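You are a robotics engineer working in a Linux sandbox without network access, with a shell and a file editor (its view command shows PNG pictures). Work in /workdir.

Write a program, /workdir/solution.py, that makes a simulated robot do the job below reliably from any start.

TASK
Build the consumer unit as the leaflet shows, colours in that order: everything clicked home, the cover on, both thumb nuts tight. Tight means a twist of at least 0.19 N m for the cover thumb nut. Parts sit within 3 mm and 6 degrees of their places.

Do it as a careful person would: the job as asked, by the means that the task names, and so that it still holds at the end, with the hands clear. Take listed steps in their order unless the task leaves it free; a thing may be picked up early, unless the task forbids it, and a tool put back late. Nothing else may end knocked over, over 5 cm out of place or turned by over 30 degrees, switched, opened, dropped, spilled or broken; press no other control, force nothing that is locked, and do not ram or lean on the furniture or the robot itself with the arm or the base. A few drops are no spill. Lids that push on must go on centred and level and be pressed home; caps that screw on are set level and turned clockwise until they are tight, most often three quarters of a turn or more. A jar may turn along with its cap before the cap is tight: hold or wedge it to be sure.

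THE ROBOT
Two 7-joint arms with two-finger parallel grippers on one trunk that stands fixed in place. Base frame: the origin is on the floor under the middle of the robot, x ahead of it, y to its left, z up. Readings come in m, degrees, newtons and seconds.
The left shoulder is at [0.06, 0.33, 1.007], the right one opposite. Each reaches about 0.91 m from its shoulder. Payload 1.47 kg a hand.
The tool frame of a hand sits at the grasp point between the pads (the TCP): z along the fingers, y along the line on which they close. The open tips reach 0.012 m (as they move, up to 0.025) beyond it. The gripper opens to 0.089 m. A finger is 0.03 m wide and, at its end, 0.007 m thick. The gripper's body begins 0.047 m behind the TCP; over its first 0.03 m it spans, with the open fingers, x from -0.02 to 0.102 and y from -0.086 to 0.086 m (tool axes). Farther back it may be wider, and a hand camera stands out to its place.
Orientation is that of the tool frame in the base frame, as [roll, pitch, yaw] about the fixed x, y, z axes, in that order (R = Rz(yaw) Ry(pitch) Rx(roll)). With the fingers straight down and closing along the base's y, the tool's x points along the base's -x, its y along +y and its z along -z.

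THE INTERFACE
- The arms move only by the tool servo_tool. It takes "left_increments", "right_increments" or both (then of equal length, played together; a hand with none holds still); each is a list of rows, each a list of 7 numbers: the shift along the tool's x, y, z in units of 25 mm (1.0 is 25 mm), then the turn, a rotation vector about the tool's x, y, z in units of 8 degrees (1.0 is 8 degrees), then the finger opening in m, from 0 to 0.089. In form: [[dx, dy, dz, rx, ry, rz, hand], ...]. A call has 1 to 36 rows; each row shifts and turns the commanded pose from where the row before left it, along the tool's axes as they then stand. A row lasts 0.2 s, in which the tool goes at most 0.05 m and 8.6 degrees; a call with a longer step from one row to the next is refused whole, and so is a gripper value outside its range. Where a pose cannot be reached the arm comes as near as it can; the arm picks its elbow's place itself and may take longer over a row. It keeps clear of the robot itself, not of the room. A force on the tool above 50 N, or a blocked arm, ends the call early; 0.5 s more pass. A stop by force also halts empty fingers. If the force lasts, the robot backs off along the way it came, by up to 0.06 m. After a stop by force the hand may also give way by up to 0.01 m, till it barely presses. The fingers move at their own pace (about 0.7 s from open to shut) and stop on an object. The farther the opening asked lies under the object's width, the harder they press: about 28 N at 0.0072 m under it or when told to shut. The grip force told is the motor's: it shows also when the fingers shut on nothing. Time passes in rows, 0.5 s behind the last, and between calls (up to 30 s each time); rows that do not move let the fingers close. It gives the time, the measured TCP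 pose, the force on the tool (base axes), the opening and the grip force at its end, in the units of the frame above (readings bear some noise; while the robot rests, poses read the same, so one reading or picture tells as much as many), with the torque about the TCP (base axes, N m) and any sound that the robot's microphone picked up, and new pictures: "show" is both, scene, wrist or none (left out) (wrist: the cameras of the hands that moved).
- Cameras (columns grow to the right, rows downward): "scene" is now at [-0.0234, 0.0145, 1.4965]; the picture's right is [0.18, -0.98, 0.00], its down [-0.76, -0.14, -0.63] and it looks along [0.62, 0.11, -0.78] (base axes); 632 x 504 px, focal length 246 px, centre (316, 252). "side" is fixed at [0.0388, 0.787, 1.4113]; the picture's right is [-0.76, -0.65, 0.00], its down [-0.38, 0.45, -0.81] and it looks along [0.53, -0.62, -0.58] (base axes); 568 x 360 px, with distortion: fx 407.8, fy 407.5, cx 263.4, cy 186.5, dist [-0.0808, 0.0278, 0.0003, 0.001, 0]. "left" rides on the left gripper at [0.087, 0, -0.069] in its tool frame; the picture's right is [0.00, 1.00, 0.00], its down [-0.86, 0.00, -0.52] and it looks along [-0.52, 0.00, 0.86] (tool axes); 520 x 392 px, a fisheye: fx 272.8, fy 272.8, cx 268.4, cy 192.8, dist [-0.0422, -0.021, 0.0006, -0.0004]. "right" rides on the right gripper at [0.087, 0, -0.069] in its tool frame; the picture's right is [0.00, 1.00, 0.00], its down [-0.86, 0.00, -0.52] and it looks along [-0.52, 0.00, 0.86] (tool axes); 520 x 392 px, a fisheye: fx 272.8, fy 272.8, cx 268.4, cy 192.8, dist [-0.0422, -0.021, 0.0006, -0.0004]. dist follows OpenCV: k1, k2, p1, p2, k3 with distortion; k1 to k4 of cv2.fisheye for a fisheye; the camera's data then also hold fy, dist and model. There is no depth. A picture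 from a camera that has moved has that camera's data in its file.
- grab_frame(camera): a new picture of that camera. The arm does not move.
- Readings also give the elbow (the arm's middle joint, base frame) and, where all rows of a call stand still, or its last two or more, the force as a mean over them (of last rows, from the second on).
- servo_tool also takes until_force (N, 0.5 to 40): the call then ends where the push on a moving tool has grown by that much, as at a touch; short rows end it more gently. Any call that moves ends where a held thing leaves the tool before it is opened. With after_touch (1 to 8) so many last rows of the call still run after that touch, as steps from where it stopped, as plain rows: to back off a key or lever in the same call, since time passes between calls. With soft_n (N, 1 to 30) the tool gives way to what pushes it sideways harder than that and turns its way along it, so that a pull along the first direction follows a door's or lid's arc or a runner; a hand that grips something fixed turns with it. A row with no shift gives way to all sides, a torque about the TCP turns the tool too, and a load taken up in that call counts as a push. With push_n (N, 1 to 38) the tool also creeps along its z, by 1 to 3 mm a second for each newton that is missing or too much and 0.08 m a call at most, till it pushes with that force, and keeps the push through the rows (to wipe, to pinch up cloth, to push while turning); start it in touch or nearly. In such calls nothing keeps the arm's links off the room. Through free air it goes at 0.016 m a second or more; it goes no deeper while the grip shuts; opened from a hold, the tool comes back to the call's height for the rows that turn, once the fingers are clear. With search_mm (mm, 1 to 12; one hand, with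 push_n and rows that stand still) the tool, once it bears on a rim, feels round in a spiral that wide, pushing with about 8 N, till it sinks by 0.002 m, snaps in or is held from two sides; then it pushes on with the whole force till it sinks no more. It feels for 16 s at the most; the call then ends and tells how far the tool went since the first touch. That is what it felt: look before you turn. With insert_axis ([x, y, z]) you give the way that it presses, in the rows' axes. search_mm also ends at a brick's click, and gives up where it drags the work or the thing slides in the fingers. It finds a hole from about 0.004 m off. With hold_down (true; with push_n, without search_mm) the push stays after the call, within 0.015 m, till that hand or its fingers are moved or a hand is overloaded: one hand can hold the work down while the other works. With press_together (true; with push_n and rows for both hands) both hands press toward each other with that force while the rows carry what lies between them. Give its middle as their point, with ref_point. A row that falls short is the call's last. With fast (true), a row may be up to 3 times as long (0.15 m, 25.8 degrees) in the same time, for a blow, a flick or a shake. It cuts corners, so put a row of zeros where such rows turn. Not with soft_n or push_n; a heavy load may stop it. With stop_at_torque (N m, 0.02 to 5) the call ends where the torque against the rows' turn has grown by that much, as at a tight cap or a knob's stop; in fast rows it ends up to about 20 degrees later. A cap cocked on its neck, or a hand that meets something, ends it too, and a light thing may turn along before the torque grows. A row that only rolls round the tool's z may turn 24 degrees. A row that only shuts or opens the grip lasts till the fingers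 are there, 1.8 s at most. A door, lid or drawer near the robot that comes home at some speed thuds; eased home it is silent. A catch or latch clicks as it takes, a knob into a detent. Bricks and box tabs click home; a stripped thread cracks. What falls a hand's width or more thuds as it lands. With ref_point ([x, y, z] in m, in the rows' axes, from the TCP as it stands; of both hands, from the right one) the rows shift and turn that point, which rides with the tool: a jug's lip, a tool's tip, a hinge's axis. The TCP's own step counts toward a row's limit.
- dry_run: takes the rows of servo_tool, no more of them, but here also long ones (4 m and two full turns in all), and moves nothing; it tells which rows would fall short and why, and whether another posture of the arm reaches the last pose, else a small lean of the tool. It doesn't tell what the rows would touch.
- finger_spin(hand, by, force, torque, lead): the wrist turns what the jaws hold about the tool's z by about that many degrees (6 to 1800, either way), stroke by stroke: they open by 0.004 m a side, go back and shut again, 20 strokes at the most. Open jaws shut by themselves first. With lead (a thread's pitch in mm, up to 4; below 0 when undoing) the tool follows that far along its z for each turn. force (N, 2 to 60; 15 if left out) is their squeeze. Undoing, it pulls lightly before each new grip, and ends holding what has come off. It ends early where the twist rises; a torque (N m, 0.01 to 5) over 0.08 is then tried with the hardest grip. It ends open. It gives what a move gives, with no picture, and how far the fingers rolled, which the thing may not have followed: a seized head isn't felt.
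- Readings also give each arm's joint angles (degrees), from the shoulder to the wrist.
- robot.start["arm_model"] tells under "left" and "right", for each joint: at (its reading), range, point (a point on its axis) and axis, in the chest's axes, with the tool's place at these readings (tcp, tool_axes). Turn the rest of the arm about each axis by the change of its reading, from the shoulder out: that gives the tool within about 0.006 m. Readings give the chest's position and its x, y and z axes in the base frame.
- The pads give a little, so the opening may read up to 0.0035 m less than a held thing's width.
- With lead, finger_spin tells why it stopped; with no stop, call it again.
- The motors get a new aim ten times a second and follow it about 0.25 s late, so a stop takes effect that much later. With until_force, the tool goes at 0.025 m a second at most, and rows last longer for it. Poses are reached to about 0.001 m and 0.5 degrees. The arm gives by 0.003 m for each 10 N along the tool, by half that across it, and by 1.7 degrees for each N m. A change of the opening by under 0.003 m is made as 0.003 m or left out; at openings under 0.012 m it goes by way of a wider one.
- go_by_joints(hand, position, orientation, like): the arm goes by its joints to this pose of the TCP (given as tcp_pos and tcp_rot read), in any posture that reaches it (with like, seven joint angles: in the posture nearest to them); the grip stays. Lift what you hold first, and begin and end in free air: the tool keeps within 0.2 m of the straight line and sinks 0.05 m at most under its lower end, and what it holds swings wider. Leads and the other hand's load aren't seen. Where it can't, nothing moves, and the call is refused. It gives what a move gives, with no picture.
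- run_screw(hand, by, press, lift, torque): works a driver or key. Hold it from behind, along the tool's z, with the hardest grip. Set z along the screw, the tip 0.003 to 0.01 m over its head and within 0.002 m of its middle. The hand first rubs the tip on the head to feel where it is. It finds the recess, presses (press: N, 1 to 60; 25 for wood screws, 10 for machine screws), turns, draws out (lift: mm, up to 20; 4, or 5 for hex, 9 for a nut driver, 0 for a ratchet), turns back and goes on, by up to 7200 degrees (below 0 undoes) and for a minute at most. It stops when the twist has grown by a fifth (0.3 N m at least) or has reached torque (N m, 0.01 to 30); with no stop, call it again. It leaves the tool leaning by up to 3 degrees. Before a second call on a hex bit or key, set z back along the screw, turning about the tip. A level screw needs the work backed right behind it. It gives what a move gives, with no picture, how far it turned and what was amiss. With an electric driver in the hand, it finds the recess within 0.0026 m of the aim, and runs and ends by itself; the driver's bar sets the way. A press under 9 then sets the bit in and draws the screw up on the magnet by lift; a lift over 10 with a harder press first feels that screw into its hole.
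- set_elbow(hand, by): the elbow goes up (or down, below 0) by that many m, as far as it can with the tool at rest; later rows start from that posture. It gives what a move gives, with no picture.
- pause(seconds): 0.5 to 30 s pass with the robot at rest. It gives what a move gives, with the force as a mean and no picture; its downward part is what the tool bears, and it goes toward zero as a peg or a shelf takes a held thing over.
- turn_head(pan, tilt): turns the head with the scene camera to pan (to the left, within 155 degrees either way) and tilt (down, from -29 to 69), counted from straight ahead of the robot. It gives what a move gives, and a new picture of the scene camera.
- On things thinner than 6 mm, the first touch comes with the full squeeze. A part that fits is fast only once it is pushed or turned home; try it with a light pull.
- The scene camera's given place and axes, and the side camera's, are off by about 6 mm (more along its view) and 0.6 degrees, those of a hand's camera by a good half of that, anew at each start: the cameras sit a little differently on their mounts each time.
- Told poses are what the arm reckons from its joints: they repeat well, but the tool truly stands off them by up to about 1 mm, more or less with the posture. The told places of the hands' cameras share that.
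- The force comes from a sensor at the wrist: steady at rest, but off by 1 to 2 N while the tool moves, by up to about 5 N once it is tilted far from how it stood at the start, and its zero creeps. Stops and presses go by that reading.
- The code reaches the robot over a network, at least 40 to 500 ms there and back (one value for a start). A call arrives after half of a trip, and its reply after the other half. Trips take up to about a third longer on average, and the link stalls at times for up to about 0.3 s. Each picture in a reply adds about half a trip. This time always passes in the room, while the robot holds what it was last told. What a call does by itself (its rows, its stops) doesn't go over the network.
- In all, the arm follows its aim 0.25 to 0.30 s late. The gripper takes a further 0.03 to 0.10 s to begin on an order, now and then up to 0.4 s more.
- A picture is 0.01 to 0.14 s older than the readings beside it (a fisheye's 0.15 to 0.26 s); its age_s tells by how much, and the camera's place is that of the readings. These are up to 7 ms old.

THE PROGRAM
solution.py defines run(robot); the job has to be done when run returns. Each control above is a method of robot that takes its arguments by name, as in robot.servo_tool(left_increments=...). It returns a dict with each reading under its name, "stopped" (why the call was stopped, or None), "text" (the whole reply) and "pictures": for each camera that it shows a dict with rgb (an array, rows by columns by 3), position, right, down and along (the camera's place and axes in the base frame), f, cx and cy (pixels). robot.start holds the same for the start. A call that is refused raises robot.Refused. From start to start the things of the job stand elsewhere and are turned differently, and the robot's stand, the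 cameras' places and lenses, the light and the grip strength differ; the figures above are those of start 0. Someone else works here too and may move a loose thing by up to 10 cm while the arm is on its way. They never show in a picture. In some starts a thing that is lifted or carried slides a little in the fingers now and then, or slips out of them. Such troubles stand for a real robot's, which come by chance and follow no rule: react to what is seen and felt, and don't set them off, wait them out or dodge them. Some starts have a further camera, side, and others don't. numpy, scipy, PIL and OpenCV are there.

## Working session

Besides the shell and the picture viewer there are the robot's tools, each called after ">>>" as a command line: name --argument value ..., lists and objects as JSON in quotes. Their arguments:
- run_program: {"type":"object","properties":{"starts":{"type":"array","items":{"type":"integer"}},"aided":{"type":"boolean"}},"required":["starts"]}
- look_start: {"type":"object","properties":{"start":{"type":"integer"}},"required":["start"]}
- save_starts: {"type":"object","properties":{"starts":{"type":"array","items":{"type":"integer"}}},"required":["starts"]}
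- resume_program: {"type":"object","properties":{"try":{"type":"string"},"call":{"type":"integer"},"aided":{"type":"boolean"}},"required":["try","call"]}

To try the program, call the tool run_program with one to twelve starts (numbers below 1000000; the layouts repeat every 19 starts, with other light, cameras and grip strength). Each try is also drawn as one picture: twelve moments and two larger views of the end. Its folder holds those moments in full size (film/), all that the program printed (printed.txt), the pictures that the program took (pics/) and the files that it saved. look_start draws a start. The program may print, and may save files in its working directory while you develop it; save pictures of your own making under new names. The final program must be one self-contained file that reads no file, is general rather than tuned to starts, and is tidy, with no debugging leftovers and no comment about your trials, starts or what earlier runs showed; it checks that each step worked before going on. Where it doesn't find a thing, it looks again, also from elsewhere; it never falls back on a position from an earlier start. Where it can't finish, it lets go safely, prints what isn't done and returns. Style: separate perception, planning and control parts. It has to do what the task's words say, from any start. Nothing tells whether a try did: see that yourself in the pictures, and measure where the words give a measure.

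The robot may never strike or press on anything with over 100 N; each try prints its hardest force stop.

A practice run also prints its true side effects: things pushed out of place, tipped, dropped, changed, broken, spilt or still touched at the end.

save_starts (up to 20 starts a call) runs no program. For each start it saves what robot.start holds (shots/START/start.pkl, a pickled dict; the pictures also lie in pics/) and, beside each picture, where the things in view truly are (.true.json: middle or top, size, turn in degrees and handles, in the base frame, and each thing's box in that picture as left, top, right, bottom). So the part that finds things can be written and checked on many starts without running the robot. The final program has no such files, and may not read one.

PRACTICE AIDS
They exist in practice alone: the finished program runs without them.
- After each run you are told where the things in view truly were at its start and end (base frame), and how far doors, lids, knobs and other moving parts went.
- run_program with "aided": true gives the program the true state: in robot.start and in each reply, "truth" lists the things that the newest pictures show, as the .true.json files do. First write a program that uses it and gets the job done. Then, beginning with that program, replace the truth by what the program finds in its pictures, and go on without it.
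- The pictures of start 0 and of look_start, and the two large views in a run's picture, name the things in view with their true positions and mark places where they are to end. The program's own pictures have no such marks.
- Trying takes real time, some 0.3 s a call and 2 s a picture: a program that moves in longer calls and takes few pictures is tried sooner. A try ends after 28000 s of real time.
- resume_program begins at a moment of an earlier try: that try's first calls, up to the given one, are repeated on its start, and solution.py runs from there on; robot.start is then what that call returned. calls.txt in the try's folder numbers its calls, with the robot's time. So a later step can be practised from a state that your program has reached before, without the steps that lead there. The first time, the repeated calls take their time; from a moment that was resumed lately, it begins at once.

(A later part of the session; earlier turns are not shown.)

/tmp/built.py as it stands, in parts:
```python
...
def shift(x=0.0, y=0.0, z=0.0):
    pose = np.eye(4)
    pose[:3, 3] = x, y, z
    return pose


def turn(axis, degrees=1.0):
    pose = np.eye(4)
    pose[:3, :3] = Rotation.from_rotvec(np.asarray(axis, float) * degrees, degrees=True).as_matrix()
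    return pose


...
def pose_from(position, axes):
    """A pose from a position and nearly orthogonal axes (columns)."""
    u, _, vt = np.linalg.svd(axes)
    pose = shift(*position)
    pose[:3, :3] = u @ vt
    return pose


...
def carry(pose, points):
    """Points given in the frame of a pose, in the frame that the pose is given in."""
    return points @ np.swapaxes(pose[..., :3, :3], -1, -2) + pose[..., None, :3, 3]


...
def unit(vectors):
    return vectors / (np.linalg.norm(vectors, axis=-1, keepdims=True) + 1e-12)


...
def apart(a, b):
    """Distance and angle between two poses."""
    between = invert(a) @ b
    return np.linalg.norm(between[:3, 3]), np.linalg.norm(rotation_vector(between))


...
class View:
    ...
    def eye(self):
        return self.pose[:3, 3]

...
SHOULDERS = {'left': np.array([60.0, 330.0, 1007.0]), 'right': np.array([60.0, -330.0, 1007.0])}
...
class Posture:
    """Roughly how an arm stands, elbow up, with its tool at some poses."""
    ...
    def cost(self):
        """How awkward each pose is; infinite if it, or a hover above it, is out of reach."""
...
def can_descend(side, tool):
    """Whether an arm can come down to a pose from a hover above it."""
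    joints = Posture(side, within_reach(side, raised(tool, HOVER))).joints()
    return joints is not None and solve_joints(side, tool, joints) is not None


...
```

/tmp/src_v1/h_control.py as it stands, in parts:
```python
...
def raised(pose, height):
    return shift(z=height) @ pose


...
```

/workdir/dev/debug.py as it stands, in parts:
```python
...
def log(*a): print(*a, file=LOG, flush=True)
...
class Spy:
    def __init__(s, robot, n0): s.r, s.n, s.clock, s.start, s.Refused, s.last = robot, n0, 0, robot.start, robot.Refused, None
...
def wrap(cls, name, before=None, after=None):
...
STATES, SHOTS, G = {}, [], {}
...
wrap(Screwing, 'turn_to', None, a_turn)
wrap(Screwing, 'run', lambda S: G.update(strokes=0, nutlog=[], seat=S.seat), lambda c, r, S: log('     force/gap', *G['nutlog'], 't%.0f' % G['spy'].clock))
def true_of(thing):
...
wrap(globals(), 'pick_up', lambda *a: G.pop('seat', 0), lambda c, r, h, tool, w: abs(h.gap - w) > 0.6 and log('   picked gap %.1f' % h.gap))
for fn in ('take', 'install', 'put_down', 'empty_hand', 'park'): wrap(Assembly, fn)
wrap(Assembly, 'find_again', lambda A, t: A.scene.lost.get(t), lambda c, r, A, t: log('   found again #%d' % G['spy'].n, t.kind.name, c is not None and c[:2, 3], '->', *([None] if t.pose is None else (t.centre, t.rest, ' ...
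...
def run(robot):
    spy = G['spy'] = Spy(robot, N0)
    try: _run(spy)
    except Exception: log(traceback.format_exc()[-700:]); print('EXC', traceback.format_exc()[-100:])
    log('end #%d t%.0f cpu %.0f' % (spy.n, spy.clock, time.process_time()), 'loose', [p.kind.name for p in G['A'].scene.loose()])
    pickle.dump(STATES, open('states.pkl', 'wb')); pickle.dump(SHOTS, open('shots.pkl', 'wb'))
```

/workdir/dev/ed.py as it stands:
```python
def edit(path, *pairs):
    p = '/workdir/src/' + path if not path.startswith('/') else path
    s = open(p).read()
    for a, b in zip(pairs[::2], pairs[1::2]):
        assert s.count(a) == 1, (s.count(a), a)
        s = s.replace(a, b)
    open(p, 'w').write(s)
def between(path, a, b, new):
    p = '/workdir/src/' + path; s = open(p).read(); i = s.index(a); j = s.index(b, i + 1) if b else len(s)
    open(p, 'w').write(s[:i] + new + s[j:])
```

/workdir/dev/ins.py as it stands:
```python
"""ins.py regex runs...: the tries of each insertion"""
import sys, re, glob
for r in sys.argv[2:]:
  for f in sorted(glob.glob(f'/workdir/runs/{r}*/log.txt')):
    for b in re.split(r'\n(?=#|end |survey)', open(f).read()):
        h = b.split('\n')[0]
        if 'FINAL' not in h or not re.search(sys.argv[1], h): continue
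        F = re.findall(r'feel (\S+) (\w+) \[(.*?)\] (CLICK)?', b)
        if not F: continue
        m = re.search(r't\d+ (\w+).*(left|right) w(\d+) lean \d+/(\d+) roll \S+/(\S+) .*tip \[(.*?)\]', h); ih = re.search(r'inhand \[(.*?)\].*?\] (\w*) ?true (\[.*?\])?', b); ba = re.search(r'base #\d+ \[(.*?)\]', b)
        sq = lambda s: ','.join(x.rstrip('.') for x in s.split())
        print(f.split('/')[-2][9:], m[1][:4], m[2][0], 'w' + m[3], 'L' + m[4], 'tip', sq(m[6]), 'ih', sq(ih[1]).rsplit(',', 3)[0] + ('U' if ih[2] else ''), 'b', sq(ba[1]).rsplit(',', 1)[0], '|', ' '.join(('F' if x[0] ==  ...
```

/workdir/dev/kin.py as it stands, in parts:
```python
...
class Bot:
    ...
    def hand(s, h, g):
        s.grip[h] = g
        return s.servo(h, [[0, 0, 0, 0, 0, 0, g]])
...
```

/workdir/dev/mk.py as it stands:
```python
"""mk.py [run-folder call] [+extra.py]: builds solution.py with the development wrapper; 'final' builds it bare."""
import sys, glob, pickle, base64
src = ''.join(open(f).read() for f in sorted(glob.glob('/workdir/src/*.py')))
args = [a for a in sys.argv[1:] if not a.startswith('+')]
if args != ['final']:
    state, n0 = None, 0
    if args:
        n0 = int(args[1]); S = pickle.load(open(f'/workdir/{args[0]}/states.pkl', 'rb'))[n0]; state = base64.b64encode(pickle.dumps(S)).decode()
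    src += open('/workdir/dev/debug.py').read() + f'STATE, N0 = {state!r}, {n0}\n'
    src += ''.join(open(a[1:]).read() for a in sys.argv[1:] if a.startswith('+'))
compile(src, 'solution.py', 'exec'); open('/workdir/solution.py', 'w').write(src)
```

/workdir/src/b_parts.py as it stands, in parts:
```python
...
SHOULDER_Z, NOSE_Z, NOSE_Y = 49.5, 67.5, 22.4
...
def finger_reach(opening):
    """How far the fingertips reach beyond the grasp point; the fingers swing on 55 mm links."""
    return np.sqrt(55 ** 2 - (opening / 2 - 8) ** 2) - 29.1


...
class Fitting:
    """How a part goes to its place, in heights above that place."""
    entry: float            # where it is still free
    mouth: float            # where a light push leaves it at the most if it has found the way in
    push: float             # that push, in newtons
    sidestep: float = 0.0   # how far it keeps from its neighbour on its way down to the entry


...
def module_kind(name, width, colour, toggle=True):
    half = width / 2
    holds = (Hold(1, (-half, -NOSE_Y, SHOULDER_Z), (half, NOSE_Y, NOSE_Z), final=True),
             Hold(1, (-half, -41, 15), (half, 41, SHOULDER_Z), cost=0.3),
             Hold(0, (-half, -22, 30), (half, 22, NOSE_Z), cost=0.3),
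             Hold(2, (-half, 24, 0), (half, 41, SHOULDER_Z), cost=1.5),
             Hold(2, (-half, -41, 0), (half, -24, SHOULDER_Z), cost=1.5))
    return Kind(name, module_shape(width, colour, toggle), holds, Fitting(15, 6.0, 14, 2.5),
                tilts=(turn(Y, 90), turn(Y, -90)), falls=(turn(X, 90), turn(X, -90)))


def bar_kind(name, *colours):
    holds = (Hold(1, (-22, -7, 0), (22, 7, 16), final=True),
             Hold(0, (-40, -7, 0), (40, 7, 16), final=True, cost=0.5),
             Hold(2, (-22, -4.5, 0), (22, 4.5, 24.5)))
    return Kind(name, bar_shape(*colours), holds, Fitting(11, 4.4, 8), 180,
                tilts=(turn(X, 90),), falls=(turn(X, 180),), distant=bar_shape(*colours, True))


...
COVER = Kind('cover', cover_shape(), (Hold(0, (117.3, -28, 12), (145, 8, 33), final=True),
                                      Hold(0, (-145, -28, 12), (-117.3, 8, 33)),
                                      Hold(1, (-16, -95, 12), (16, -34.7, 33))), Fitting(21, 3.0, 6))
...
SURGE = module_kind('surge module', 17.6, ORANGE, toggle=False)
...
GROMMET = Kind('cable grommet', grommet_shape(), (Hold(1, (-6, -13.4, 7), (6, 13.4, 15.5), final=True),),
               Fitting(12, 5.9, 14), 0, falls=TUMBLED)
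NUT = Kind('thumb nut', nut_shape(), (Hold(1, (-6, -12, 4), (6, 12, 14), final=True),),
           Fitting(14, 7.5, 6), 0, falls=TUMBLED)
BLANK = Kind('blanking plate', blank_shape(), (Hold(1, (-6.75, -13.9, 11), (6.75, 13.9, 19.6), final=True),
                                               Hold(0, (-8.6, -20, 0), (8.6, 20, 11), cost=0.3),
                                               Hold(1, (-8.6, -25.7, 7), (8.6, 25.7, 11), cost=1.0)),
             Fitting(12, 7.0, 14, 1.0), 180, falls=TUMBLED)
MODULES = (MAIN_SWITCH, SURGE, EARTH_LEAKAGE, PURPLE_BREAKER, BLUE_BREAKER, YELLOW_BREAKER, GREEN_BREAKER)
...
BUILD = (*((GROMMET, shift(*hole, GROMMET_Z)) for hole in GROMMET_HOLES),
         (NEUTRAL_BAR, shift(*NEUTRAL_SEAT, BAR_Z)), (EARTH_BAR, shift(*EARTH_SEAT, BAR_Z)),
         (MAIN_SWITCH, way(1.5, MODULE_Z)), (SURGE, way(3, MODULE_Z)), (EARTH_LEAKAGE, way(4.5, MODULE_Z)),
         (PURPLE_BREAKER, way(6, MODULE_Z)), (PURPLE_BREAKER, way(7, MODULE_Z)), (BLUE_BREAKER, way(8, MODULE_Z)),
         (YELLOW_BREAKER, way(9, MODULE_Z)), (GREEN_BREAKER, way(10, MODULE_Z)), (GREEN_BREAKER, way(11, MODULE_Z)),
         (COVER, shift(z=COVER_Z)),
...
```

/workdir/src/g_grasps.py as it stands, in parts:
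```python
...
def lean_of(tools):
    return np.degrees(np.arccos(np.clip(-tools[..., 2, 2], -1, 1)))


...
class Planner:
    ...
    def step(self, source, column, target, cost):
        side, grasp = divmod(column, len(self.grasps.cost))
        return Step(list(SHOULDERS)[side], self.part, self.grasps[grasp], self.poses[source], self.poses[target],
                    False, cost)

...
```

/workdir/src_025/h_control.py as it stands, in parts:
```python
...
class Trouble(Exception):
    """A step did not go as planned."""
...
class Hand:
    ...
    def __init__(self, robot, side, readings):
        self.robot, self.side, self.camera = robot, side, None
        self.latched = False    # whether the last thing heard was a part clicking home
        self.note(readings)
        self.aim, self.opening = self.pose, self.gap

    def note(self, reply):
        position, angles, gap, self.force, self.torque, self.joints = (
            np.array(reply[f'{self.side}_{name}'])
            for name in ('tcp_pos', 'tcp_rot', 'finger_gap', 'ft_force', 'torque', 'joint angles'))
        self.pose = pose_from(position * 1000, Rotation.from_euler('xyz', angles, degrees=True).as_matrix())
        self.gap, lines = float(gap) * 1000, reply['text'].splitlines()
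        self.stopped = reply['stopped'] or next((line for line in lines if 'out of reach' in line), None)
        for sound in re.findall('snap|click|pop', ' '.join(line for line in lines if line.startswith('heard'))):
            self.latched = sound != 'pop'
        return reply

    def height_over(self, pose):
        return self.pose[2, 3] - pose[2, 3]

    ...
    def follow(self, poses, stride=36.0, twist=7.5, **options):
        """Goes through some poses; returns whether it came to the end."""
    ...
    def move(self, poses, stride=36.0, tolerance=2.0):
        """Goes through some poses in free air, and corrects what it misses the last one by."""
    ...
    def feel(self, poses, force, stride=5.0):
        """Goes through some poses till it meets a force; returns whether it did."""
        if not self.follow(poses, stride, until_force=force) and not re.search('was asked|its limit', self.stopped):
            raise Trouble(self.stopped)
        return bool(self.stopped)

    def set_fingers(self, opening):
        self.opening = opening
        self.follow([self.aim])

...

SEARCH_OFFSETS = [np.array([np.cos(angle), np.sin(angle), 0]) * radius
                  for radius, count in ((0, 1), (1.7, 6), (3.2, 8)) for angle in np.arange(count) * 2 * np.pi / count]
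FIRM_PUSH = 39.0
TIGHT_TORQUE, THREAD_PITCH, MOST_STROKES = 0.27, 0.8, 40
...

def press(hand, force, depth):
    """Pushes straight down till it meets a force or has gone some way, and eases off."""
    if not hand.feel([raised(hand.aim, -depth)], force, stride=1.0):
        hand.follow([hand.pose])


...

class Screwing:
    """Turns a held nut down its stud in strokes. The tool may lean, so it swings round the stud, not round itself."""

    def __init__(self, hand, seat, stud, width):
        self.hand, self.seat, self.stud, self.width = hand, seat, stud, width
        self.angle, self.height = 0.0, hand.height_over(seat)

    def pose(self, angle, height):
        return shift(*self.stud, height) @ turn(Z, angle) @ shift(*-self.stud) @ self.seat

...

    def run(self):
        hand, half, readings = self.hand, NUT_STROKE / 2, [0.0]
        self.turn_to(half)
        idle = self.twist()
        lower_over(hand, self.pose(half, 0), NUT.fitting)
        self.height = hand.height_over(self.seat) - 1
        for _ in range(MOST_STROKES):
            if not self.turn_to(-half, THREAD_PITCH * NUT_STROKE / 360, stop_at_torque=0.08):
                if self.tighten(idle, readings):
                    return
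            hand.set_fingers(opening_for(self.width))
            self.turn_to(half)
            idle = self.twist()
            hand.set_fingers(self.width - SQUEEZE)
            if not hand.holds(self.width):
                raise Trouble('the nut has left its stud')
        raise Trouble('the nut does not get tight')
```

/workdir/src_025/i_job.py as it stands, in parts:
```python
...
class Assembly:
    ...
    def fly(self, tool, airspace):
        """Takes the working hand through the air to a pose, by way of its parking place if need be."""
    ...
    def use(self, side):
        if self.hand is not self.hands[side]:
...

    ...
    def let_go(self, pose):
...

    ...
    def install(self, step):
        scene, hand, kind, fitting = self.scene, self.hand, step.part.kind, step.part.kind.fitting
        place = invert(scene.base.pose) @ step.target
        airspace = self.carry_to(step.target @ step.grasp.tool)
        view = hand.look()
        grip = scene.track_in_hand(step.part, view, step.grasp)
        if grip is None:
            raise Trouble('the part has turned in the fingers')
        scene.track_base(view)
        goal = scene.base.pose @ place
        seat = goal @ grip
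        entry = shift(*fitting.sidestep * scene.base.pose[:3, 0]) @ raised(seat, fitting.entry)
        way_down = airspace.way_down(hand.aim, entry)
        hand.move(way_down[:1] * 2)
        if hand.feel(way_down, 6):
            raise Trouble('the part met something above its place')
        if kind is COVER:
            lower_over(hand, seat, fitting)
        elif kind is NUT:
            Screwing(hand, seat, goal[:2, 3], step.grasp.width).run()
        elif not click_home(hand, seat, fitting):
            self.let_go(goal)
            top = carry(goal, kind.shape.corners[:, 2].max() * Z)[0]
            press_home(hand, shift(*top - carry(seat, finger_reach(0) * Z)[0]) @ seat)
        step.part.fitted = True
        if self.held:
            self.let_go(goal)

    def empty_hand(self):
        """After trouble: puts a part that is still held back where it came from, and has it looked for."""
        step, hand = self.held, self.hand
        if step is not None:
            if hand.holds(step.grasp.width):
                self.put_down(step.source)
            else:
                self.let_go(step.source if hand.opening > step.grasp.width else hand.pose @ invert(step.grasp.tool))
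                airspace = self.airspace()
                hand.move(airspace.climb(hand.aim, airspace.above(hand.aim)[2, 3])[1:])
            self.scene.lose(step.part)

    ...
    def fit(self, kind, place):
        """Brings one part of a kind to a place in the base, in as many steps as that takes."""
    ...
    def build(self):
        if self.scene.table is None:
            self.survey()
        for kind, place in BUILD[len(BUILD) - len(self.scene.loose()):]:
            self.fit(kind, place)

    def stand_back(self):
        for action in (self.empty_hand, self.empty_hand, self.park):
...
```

View /workdir/v/a.png

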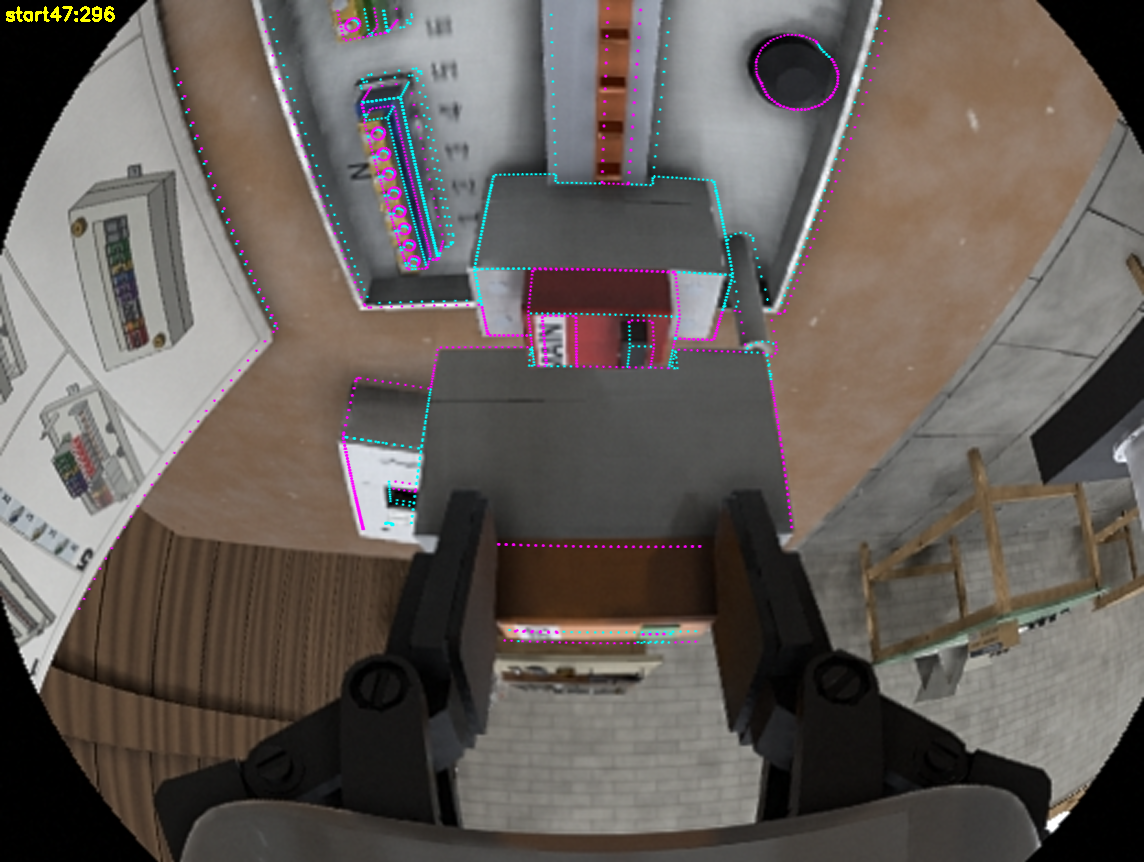

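```bash
cd /workdir && export OMP_NUM_THREADS=1 OPENBLAS_NUM_THREADS=1; cat > /tmp/e.py <<'E'
exec(open('dev/ed.py').read())
edit('b_parts.py',
"""    sidestep: float = 0.0   # how far it keeps from its neighbour on its way down to the entry
""", """    pad: tuple = None       # where a finger may press on it; None if it does not click home
    sidestep: float = 0.0   # how far it keeps from its neighbour on the left on its way down to the entry
    bias: float = 0.0       # how far it is aimed in y from its place, to the side from which it slides in
""",
"Fitting(15, 6.0, 14, 2.5),\n                tilts", "Fitting(15, 6.0, 14, (0, 11, NOSE_Z), 2.5, -0.7),\n                tilts",
"Fitting(11, 4.4, 8), 180", "Fitting(11, 4.4, 8, (0, 0, 25.3)), 180",
"Fitting(12, 5.9, 14), 0", "Fitting(12, 5.9, 14, (0, 0, 22)), 0",
"Fitting(12, 7.0, 14, 1.0), 180", "Fitting(12, 7.0, 14, (0, 0, 19.6), 1.0), 180")

edit('h_control.py',
"""        self.latched = False    # whether the last thing heard was a part clicking home
""", """        self.latched = False    # whether the last thing heard was a part clicking home
        self.pops = 0           # how often a part has been heard coming loose
""",
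"""            self.latched = sound != 'pop'
""", """            self.latched = sound != 'pop'
            self.pops += sound == 'pop'
""")
between('h_control.py', "SEARCH_OFFSETS = [", "FIRM_PUSH = ", """SEARCH_RINGS = ((0, [0]), (1.4, [-90, -30, 90, 210, 30, 150]), (2.9, range(-90, 270, 45)))
""")
between('h_control.py', "def press(hand, force, depth):", "class Screwing:", '''def press(hand, force, way):
    """Pushes along a way till it meets a force, and eases off."""
    if not hand.feel([shift(*way) @ hand.aim], force, stride=1.0):
        hand.follow([hand.pose])


def bear_down(hand, force):
    """Pushes down on what the tool touches. The arm gives most along the tool, so its aim leans that way too."""
    along = hand.aim[:3, 2]
    press(hand, force, -30 * unit(Z + 0.7 * along[2] * along))


def entries(seat, fitting, base):
    """The poses from which to try a seat: above it, and then in rings round that, but not into a neighbour."""
    for radius, angles in SEARCH_RINGS[:2 if fitting.sidestep else 3]:
        for angle in np.radians(angles):
            x, y = radius * np.cos(angle), radius * np.sin(angle) + fitting.bias
            yield shift(*base[:3, :3] @ [max(x, -0.6) if fitting.sidestep else x, y, fitting.entry]) @ seat


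def click_home(hand, seat, fitting, base):
    """Pushes a held part down into its seat. Returns whether it clicked; if not, it is in the seat's mouth."""
    hand.latched = False
    for above in entries(seat, fitting, base):
        hand.move([above] * 2, stride=5, tolerance=0.9)
        press(hand, fitting.push, -(fitting.entry + 10) * Z)
        if 0 < hand.height_over(seat) - fitting.mouth < 1.6:
            bear_down(hand, 1.7 * fitting.push)
        if hand.height_over(seat) < fitting.mouth:
            bear_down(hand, FIRM_PUSH)
            return hand.latched
        hand.follow([raised(hand.aim, -hand.height_over(above))], stride=5)
    raise Trouble('the part does not go into its seat')


def press_home(hand, tool):
    """Presses on a part with the shut fingers; tool is their pose when it is home. Returns whether it clicked."""
    hand.latched = False
    hand.set_fingers(0)
    hand.move([raised(tool, 12)])
    press(hand, 10, -20 * Z)
    bear_down(hand, FIRM_PUSH)
    return hand.latched


def lower_over(hand, seat, fitting):
    """Lowers a held part over what it has to slip over, feeling round if it comes to rest too high."""
    for above in entries(seat, fitting, shift() * 0.7):
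        hand.move([above] * 2, stride=5, tolerance=0.7)
        hand.feel([raised(above, -fitting.entry - 4)], fitting.push, stride=1.5)
        if hand.height_over(seat) < fitting.mouth:
            return
        hand.follow([raised(hand.aim, -hand.height_over(above))], stride=5)
    raise Trouble('the part does not go down to its place')


''')
E
grep -n "lower_over\|SEARCH_OFFSETS" src/*.py; grep -h -A4 "cover r0\|thumb nut r0" runs/025*/log.txt | grep -c "feel 6"; python dev/ins.py 'cover|nut' 025 024 018 | cut -c1-150
```

```text
src/h_control.py:124:SEARCH_OFFSETS = [np.array([np.cos(angle), np.sin(angle), 0]) * radius
src/h_control.py:156:    for offset in SEARCH_OFFSETS:
src/h_control.py:181:def lower_over(hand, seat, fitting):
src/h_control.py:183:    for offset in SEARCH_OFFSETS:
src/h_control.py:231:        lower_over(hand, self.pose(half, 0), NUT.fitting)
src/i_job.py:187:            lower_over(hand, seat, fitting)
10
38 cove l w28 L0 tip 131.2,-13.8,25.8 ih -0.4,0.2,-0.2 b 0.7,0.6 | 0.1,0.2,-0* 
38 thum l w24 L0 tip 0,0,4.5 ih 0.2,0.1,0.5 b -0.4,-0.4 | 0.4,0.5,5.2* 
38 thum r w24 L30 tip 10.1,0,9.7 ih 0.3,0,-0.7 b 0.5,0.3 | -0.4,-1.4,5.3* 
39 cove l w28 L20 tip 131.2,-7.9,28.7 ih -1.5,-0.1,0.9 b -0.4,-0.1 | 0.6,0.1,0* 
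39 thum l w24 L0 tip 0,0,4.5 ih -0.2,-0.2,0.1 b -0.4,-0.6 | 0.9,-0.2,5.4* 
39 thum r w24 L20 tip -7.7,0,7.5 ih 1,-0,0.7U b 0.7,1.4 | -0.4,-0.7,5.1* 
40 cove l w28 L20 tip 131.2,-8.8,31.1 ih -0.2,0.2,1U b -1.1,0.2 | 0.3,0.1,17.8* -0.2,1.4,17.8* -1,0.4,17.5* 0.1,-1,1.3* 
40 thum l w24 L0 tip 0,0,4.5 ih 0.4,-0.2,-0.5 b -0.8,-0.9 | 1.8,-0.1,5.3* 
40 thum r w24 L20 tip 7.7,0,7.5 ih 1.1,0,0.1 b 1.1,1.3 | -0.5,-0.9,5.5* 
41 cove l w28 L10 tip 131.2,-11.1,28.8 ih 0.4,-0.3,-1.2 b -0,1.1 | 0,-0.2,0.3* 
41 thum l w24 L0 tip 0,0,4.5 ih 0.7,-0.4,-0.8 b -0.5,-0.5 | 1.2,0.2,5.6* 
41 thum r w24 L30 tip 10.1,0,9.7 ih -0.1,0,-0.7 b 0.7,0.3 | 0.5,-0.3,7.8* 0.7,0.6,9.1* -0.4,-0.1,8.9* 0.9,-1,5.2* 
42 cove l w28 L20 tip 131.2,-4.9,32.5 ih -0.4,0.1,-1.2U b 0.4,0.4 | 0.4,-0.1,-0.2* 
42 thum l w24 L0 tip 0,0,4.5 ih -0,-0.4,-0.3 b -0.7,-1.4 | 0.5,0.1,5.2* 
42 thum r w24 L0 tip -4.1,0,4.5 ih 0.4,-0.1,-0.8 b 0.2,0.9 | -0.1,-0.2,5.3* 
44 cove l w28 L0 tip 131.2,-13.8,25.8 ih -0.9,0.1,0.3 b 0.9,0.1 | 0.2,0.1,-0.1* 
44 thum l w24 L0 tip 0,0,4.5 ih -0.2,-0.1,-0.5 b 0.8,-0.1 | -1.2,-0,5.9* 
44 thum r w24 L30 tip 10.1,0,9.7 ih 0.6,-0.1,-1.1 b -1.1,0.1 | -1.1,-0.4,6* 
19 cove l w28 L0 tip 131.2,-12.9,27 ih 0.1,0,-0.3 b 0.9,0.8 | -0.7,-1.2,1.5* 
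19 thum l w23 L0 tip 0,0,4.5 ih -3,0,5.6 b 0,0 | 0.5,0.8,10.8* 0.3,1.7,11* -1.3,0.1,11* -0.8,-0.6,10.9* -0.4,-2.2,9.5* 
19 thum l w23 L0 tip 2.2,0,4.5 ih -2,-0,0.9U b -1.6,-0.9 | 0.6,0.7,6.8* 
19 thum r w23 L30 tip 8.6,0,11.4 ih -4.1,-0.1,2.2U b 0.1,0.2 | -1.1,-1,8* 0.3,0.3,12.8* -1.2,-0.2,11* -1.6,-1,8.2* -0.9,-1.3,8.4* 
19 thum r w23 L30 tip 8.6,0,11.4 ih -3.9,-0.1,1.7U b -0.1,-0.2 | -1.8,-0.7,8.9* -1.5,0.9,12.6* -1.7,-0.7,9.2* -1.4,-0.9,9.2* -1,-0.9,9.3* 
19 thum r w23 L30 tip 8.6,0,11.4 ih -4,-0.1,1.6U b -0,0 | -1.7,-0.9,8.9* -1.7,-0.7,8.7* -1.5,-0.2,10.5* -1.3,-1,8.9* -1.3,-1,8.9* 
19 thum r w23 L30 tip 8.6,0,11.4 ih -3.8,-0.1,1.9U b -0.1,-0.1 | -1.6,-0.7,8.7* -1.6,-0.7,8.2* -1.5,-0.7,8.5* -1.2,-0.8,8.6* -1.1,-1,8.9* 
19 thum l w23 L30 tip 8.6,0,11.4 ih -3.2,-0.1,2.5U b 0,-0 | 0.1,0.6,9.1* 0.3,0.5,9.4* -0.1,0.7,9.5* -0,0.5,9.7* 0.5,-1.7,9.3* 
19 thum l w23 L30 tip 8.6,0,11.4 ih -2.7,-0.1,2.5U b 0,-0 | -0,0.4,8.9* 0.1,1,8.9* -0,0.3,9.2* 0.1,-0.4,9.1* 0.3,-0.7,9.4* 
19 thum l w23 L30 tip 8.6,0,11.4 ih -3.6,-0.1,2.4U b 0,-0 | 0.2,0.3,8.9* 0.2,-0,11.9* 0.1,-0.1,11.9* 0.2,-0.3,12.1* 0.2,-0.4,12.2* 
24 cove l w28 L0 tip 131.2,-12.9,27 ih -0.3,-0.1,0 b 0.7,0.9 | 1.1,-0.1,-0.2* 
24 thum l w23 L0 tip 0,0,4.5 ih -1.9,-0.3,0.7U b 1.2,-0.6 | -0.3,0.7,6.1* 
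24 thum r w23 L10 tip -1.5,0,5.1 ih -2.4,0,2 b -0.8,0.4 | -1.6,-0.9,5.6* 
28 cove l w28 L20 tip 131.2,-11.1,30.1 ih -1.3,-0.2,0.6 b -0.9,0.3 | -1,-0.8,13.1* 0.1,1.8,15.9* -0.4,0.1,15.2* -0.7,-1,13.6* 0.2,-1.1,13.2* Traceback (most recent call last):
  File "/workdir/dev/ins.py", line 12, in <module>
    print(f.split('/')[-2][9:], m[1][:4], m[2][0], 'w' + m[3], 'L' + m[4], 'tip', sq(m[6]), 'ih', sq(ih[1]).rsplit(',', 3)[0] + ('U' if ih[2] else ''), 'b', sq(ba[1]).rsplit(',', 1)[0], '|', ' '.join(('F' if x[0] == '39.0' else '') + sq(x[2]) + ('*' if x[3] else '') for x in F[:5]), 'POP' * ('pop' in b))
                                                                                                     ~~^^^
TypeError: 'NoneType' object is not subscriptable
```

```bash
cd /workdir && export OMP_NUM_THREADS=1 OPENBLAS_NUM_THREADS=1; cat > /tmp/e.py <<'E'
exec(open('dev/ed.py').read())
edit('b_parts.py',
"""    sidestep: float = 0.0   # how far it keeps from its neighbour on its way down to the entry
""", """    ring: float = 1.0       # how far from the first try the next ones lie
    pad: tuple = None       # where a finger may press on it; None if it does not click home
    sidestep: float = 0.0   # how far it keeps from its neighbour on the left on its way down to the entry
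    bias: float = 0.0       # how far in y it is aimed from its place, to the side from which it slides in
""",
"Fitting(15, 6.0, 14, 2.5),\n                tilts", "Fitting(15, 6.0, 14, 1.2, (0, 11, NOSE_Z), 2.5, -0.7),\n                tilts",
"Fitting(11, 4.4, 8), 180", "Fitting(11, 4.4, 8, 1.5, (0, 0, 25.3)), 180",
"Fitting(12, 5.9, 14), 0", "Fitting(12, 5.9, 14, 1.7, (0, 0, 22)), 0",
"Fitting(12, 7.0, 14, 1.0), 180", "Fitting(12, 7.0, 14, 1.2, (0, 0, 19.6), 1.0), 180")

edit('h_control.py',
"""        self.latched = False    # whether the last thing heard was a part clicking home
""", """        self.latched = False    # whether the last thing heard was a part clicking home
        self.pops = 0           # how often a part has been heard to come loose
""",
"""            self.latched = sound != 'pop'
""", """            self.latched = sound != 'pop'
            self.pops += sound == 'pop'
""",
"""    def __init__(self, hand, seat, stud, width):
""", """    def __init__(self, hand, seat, stud, width):
""",
"    def run(self):\n", "    def run(self, tries):\n",
"lower_over(hand, self.pose(half, 0), NUT.fitting)", "lower_over(hand, self.pose(half, 0), NUT.fitting, tries)")
between('h_control.py', "SEARCH_OFFSETS = [", "FIRM_PUSH = ", "")
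between('h_control.py', "def press(hand, force, depth):", "class Screwing:", '''def press(hand, force, way):
    """Pushes along a way till it meets a force, and eases off."""
    if not hand.feel([shift(*way) @ hand.aim], force, stride=1.0):
        hand.follow([hand.pose])


def bear_down(hand, force):
    """Pushes down on what the tool touches. The arm gives most along the tool, so its aim leans that way too."""
    along = hand.aim[:3, 2]
    press(hand, force, -30 * unit(Z + 0.7 * along[2] * along))


def click_home(hand, seat, fitting, tries):
    """Pushes a held part down into its seat. Returns whether it clicked; if not, it is in the seat's mouth."""
    hand.latched = False
    for above in tries @ seat:
        hand.move([above] * 2, stride=5, tolerance=0.9)
        press(hand, fitting.push, -(fitting.entry + 10) * Z)
        if 0 < hand.height_over(seat) - fitting.mouth < 1.6:
            bear_down(hand, 1.7 * fitting.push)
        if hand.height_over(seat) < fitting.mouth:
            bear_down(hand, FIRM_PUSH)
            return hand.latched
        hand.follow([raised(hand.aim, -hand.height_over(above))], stride=5)
    raise Trouble('the part does not go into its seat')


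def press_home(hand, tool):
    """Presses on a part with the shut fingers; tool is their pose when it is home. Returns whether it clicked."""
    hand.latched = False
    hand.set_fingers(0)
    hand.move([raised(tool, 12)])
    press(hand, 10, -20 * Z)
    bear_down(hand, FIRM_PUSH)
    return hand.latched


def lower_over(hand, seat, fitting, tries):
    """Lowers a held part over what it has to slip over, feeling round if it comes to rest too high."""
    for above in tries @ seat:
        hand.move([above] * 2, stride=5, tolerance=0.7)
        hand.feel([raised(above, -fitting.entry - 4)], fitting.push, stride=1.5)
        if hand.height_over(seat) < fitting.mouth:
            return
        hand.follow([raised(hand.aim, -hand.height_over(above))], stride=5)
    raise Trouble('the part does not go down to its place')


''')

open('src/g_grasps.py', 'a').write('''

def plan_tries(fitting, base):
    """The shifts from a seat to the poses from which it is tried: above it, then in rings, but not into a neighbour."""
    rings = [(0, 0), *((1, angle) for angle in (-90, -30, 90, 210, 30, 150))]
    rings += [] if fitting.sidestep else [(2, angle) for angle in range(-90, 270, 45)]
    offsets = np.array([turn(Z, angle)[:3, 0] * number * fitting.ring for number, angle in rings])
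    offsets[:, 0] = offsets[:, 0].clip(-0.6 if fitting.sidestep else -np.inf, None)
    return np.array([shift(*base[:3, :3] @ (offset + [0, fitting.bias, fitting.entry])) for offset in offsets])


def plan_press(part, base, busy_side):
    """The hand, and the pose of its shut fingers, with which a part that stands in its seat is best pressed."""
    pad = pose_from(carry(part.pose, np.array(part.kind.fitting.pad))[0], base[:3, :3])
    tools = [pad @ turn(Z, yaw) @ turn(Y, 180 + lean) @ shift(z=-finger_reach(0))
             for yaw in (90, 270) for lean in range(-30, 31, 10)]
    return min(itertools.product(SHOULDERS, tools),
               key=lambda press: Posture(*press).cost() + lean_of(press[1]) / 7 + (press[0] != busy_side))
''')

between('i_job.py', "        if kind is COVER:\n            lower_over", "    def empty_hand", '''        tries, fast = plan_tries(fitting, scene.base.pose), True
        if kind is COVER:
            lower_over(hand, seat, fitting, tries)
        elif kind is NUT:
            Screwing(hand, seat, goal[:2, 3], step.grasp.width).run(tries)
        else:
            fast = click_home(hand, seat, fitting, tries)
        self.let_go(goal)
        if not (fast or self.press_on(step.part) or self.press_on(step.part)):
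            raise Trouble('the part does not click home')
        step.part.fitted = True

    def press_on(self, part):
        """Presses on a part that stands in its seat, and returns whether it clicked."""
        side, tool = plan_press(part, self.scene.base.pose, self.hand.side)
        hand, airspace = self.use(side), self.airspace()
        self.fly(airspace.above(tool), airspace)
        return press_home(hand, tool)

    def secure(self, place):
        """If parts have been heard to come loose, presses on those round a place till as many have clicked again."""
        scene, pops = self.scene, sum(hand.pops for hand in self.hands.values())
        row = [part for part in scene.parts if part.fitted and part.kind in (*MODULES, BLANK)]
        for part in sorted(row, key=lambda part: apart(part.pose, scene.base.pose @ place)[0])[:5]:
            if pops > 0:
                with contextlib.suppress(Trouble):
                    pops -= self.press_on(part)
        for hand in self.hands.values():
            hand.pops = 0

''')
edit('i_job.py', "            self.fit(kind, place)\n", "            self.fit(kind, place)\n            self.secure(place)\n")
edit('/workdir/dev/debug.py', "wrap(Screwing, 'run', lambda S: G.update(strokes=0, nutlog=[], seat=S.seat), lambda c, r, S:", "wrap(Screwing, 'run', lambda S, t: G.update(strokes=0, nutlog=[], seat=S.seat), lambda c, r, S, t:",
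"for fn in ('take',", "wrap(Assembly, 'press_on', lambda A, p: log('   press on', p.kind.name), lambda c, r, A, p: log('   pressed', A.hand.side, 'lean %.0f' % lean_of(A.hand.aim), r))\nfor fn in ('take',")
E
python /tmp/e.py && python - <<'E'
exec(open('dev/lib.py').read())
sc=scene(5,False)
print(plan_tries(SURGE.fitting, np.eye(4))[:, :3, 3], len(plan_tries(COVER.fitting, sc.base.pose)))
for s in (0,1,5,7):
  sc=scene(s,False); print(sc.base.pose[:2,3])
  for (k, place), p in zip(BUILD, sc.parts):
    if k.fitting.pad:
        p.pose = sc.base.pose @ place
        for b in SHOULDERS:
            side, tool = plan_press(p, sc.base.pose, b); print(k.name[:6], side[0], '%.0f/%.0f' % (lean_of(tool), Posture(side, tool).roll), can_descend(side, tool) or 'NO!!!', end='; ')
  print()
E
```

```text
[[ 0.   -0.7  15.  ]
 [ 0.   -1.9  15.  ]
 [ 1.04 -1.3  15.  ]
 [ 0.    0.5  15.  ]
 [-0.6  -1.3  15.  ]
 [ 1.04 -0.1  15.  ]
 [-0.6  -0.1  15.  ]] 15
[695.11 134.83]
cable  l 0/16 True; cable  l 0/16 True; cable  l 0/23 True; cable  l 0/23 True; neutra l 10/11 True; neutra l 10/11 True; earth  l 10/21 True; earth  l 10/21 True; main s l 0/9 True; main s l 0/9 True; surge  l 0/11 True; surge  l 0/11 True; earth  l 0/13 True; earth  l 0/13 True; purple l 0/16 True; purple l 0/16 True; purple l 0/17 True; purple l 0/17 True; blue b l 0/19 True; blue b l 0/19 True; yellow l 0/20 True; yellow l 0/20 True; green  l 0/21 True; green  l 0/21 True; green  l 0/23 True; green  l 0/23 True; blanki l 0/25 True; blanki l 0/25 True; blanki l 0/26 True; blanki r 10/-34 True; 
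[695.9   34.74]
cable  l 0/25 True; cable  r 0/-35 True; cable  l 0/31 True; cable  r 0/-30 True; neutra l 10/20 True; neutra l 10/20 True; earth  l 20/34 True; earth  r 20/-35 True; main s l 0/17 True; main s l 0/17 True; surge  l 0/19 True; surge  l 0/19 True; earth  l 0/21 True; earth  l 0/21 True; purple l 0/24 True; purple l 0/24 True; purple l 10/29 True; purple r 10/-34 True; blue b l 10/30 True; blue b r 10/-33 True; yellow l 10/32 True; yellow r 10/-31 True; green  l 10/33 True; green  r 10/-30 True; green  r 10/-29 True; green  r 10/-29 True; blanki r 0/-24 True; blanki r 0/-24 True; blanki r 0/-22 True; blanki r 0/-22 True; 
[645.76  85.38]
cable  l 0/23 True; cable  r 0/-41 True; cable  l 0/29 True; cable  r 0/-36 True; neutra l 0/14 True; neutra l 0/14 True; earth  l 0/23 True; earth  l 0/23 True; main s l 0/14 True; main s l 0/14 True; surge  l 0/16 True; surge  l 0/16 True; earth  l 0/19 True; earth  l 0/19 True; purple l 0/21 True; purple l 0/21 True; purple l 0/23 True; purple l 0/23 True; blue b l 0/24 True; blue b l 0/24 True; yellow l 0/26 True; yellow l 0/26 True; green  l 0/27 True; green  r 0/-32 True; green  l 0/28 True; green  r 0/-30 True; blanki l 0/30 True; blanki r 0/-30 True; blanki l 0/32 True; blanki r 0/-28 True; 
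[645.33 -14.95]
cable  l 0/32 True; cable  r 0/-34 True; cable  l 0/37 True; cable  r 0/-28 True; neutra l 0/22 True; neutra l 0/22 True; earth  r 10/-28 True; earth  r 10/-28 True; main s l 0/23 True; main s l 0/23 True; surge  l 0/25 True; surge  l 0/25 True; earth  l 0/27 True; earth  r 0/-32 True; purple l 0/29 True; purple r 0/-30 True; purple l 0/31 True; purple r 0/-28 True; blue b l 0/32 True; blue b r 0/-27 True; yellow r 0/-26 True; yellow r 0/-26 True; green  r 0/-24 True; green  r 0/-24 True; green  r 0/-23 True; green  r 0/-23 True; blanki r 0/-21 True; blanki r 0/-21 True; blanki r 0/-20 True; blanki r 0/-20 True; 
```

```bash
cd /workdir && export OMP_NUM_THREADS=1 OPENBLAS_NUM_THREADS=1; (timeout 560 python dev/plan_all.py 50 5 7 10 11 > /tmp/p1.txt 2>&1 &) ; timeout 560 python dev/plan_all.py 50 8 9 12 13 > /tmp/p2.txt 2>&1; sleep 15; cat /tmp/p1.txt /tmp/p2.txt | cut -c1-250; python dev/mk.py
```

```text
layout 5 steps 25 time 55
  cover     (0, array([775., 353.])) c99.0 t0.7 L w28 lean20/20 roll-127/52 | HIGH 1153
layout 7 steps 24 time 61
layout 10 steps 25 time 47
layout 11 steps 27 time 58
layout 8 steps 26 time 70
layout 9 steps 28 time 74
layout 12 steps 27 time 61
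layout 13 steps 28 time 64
```

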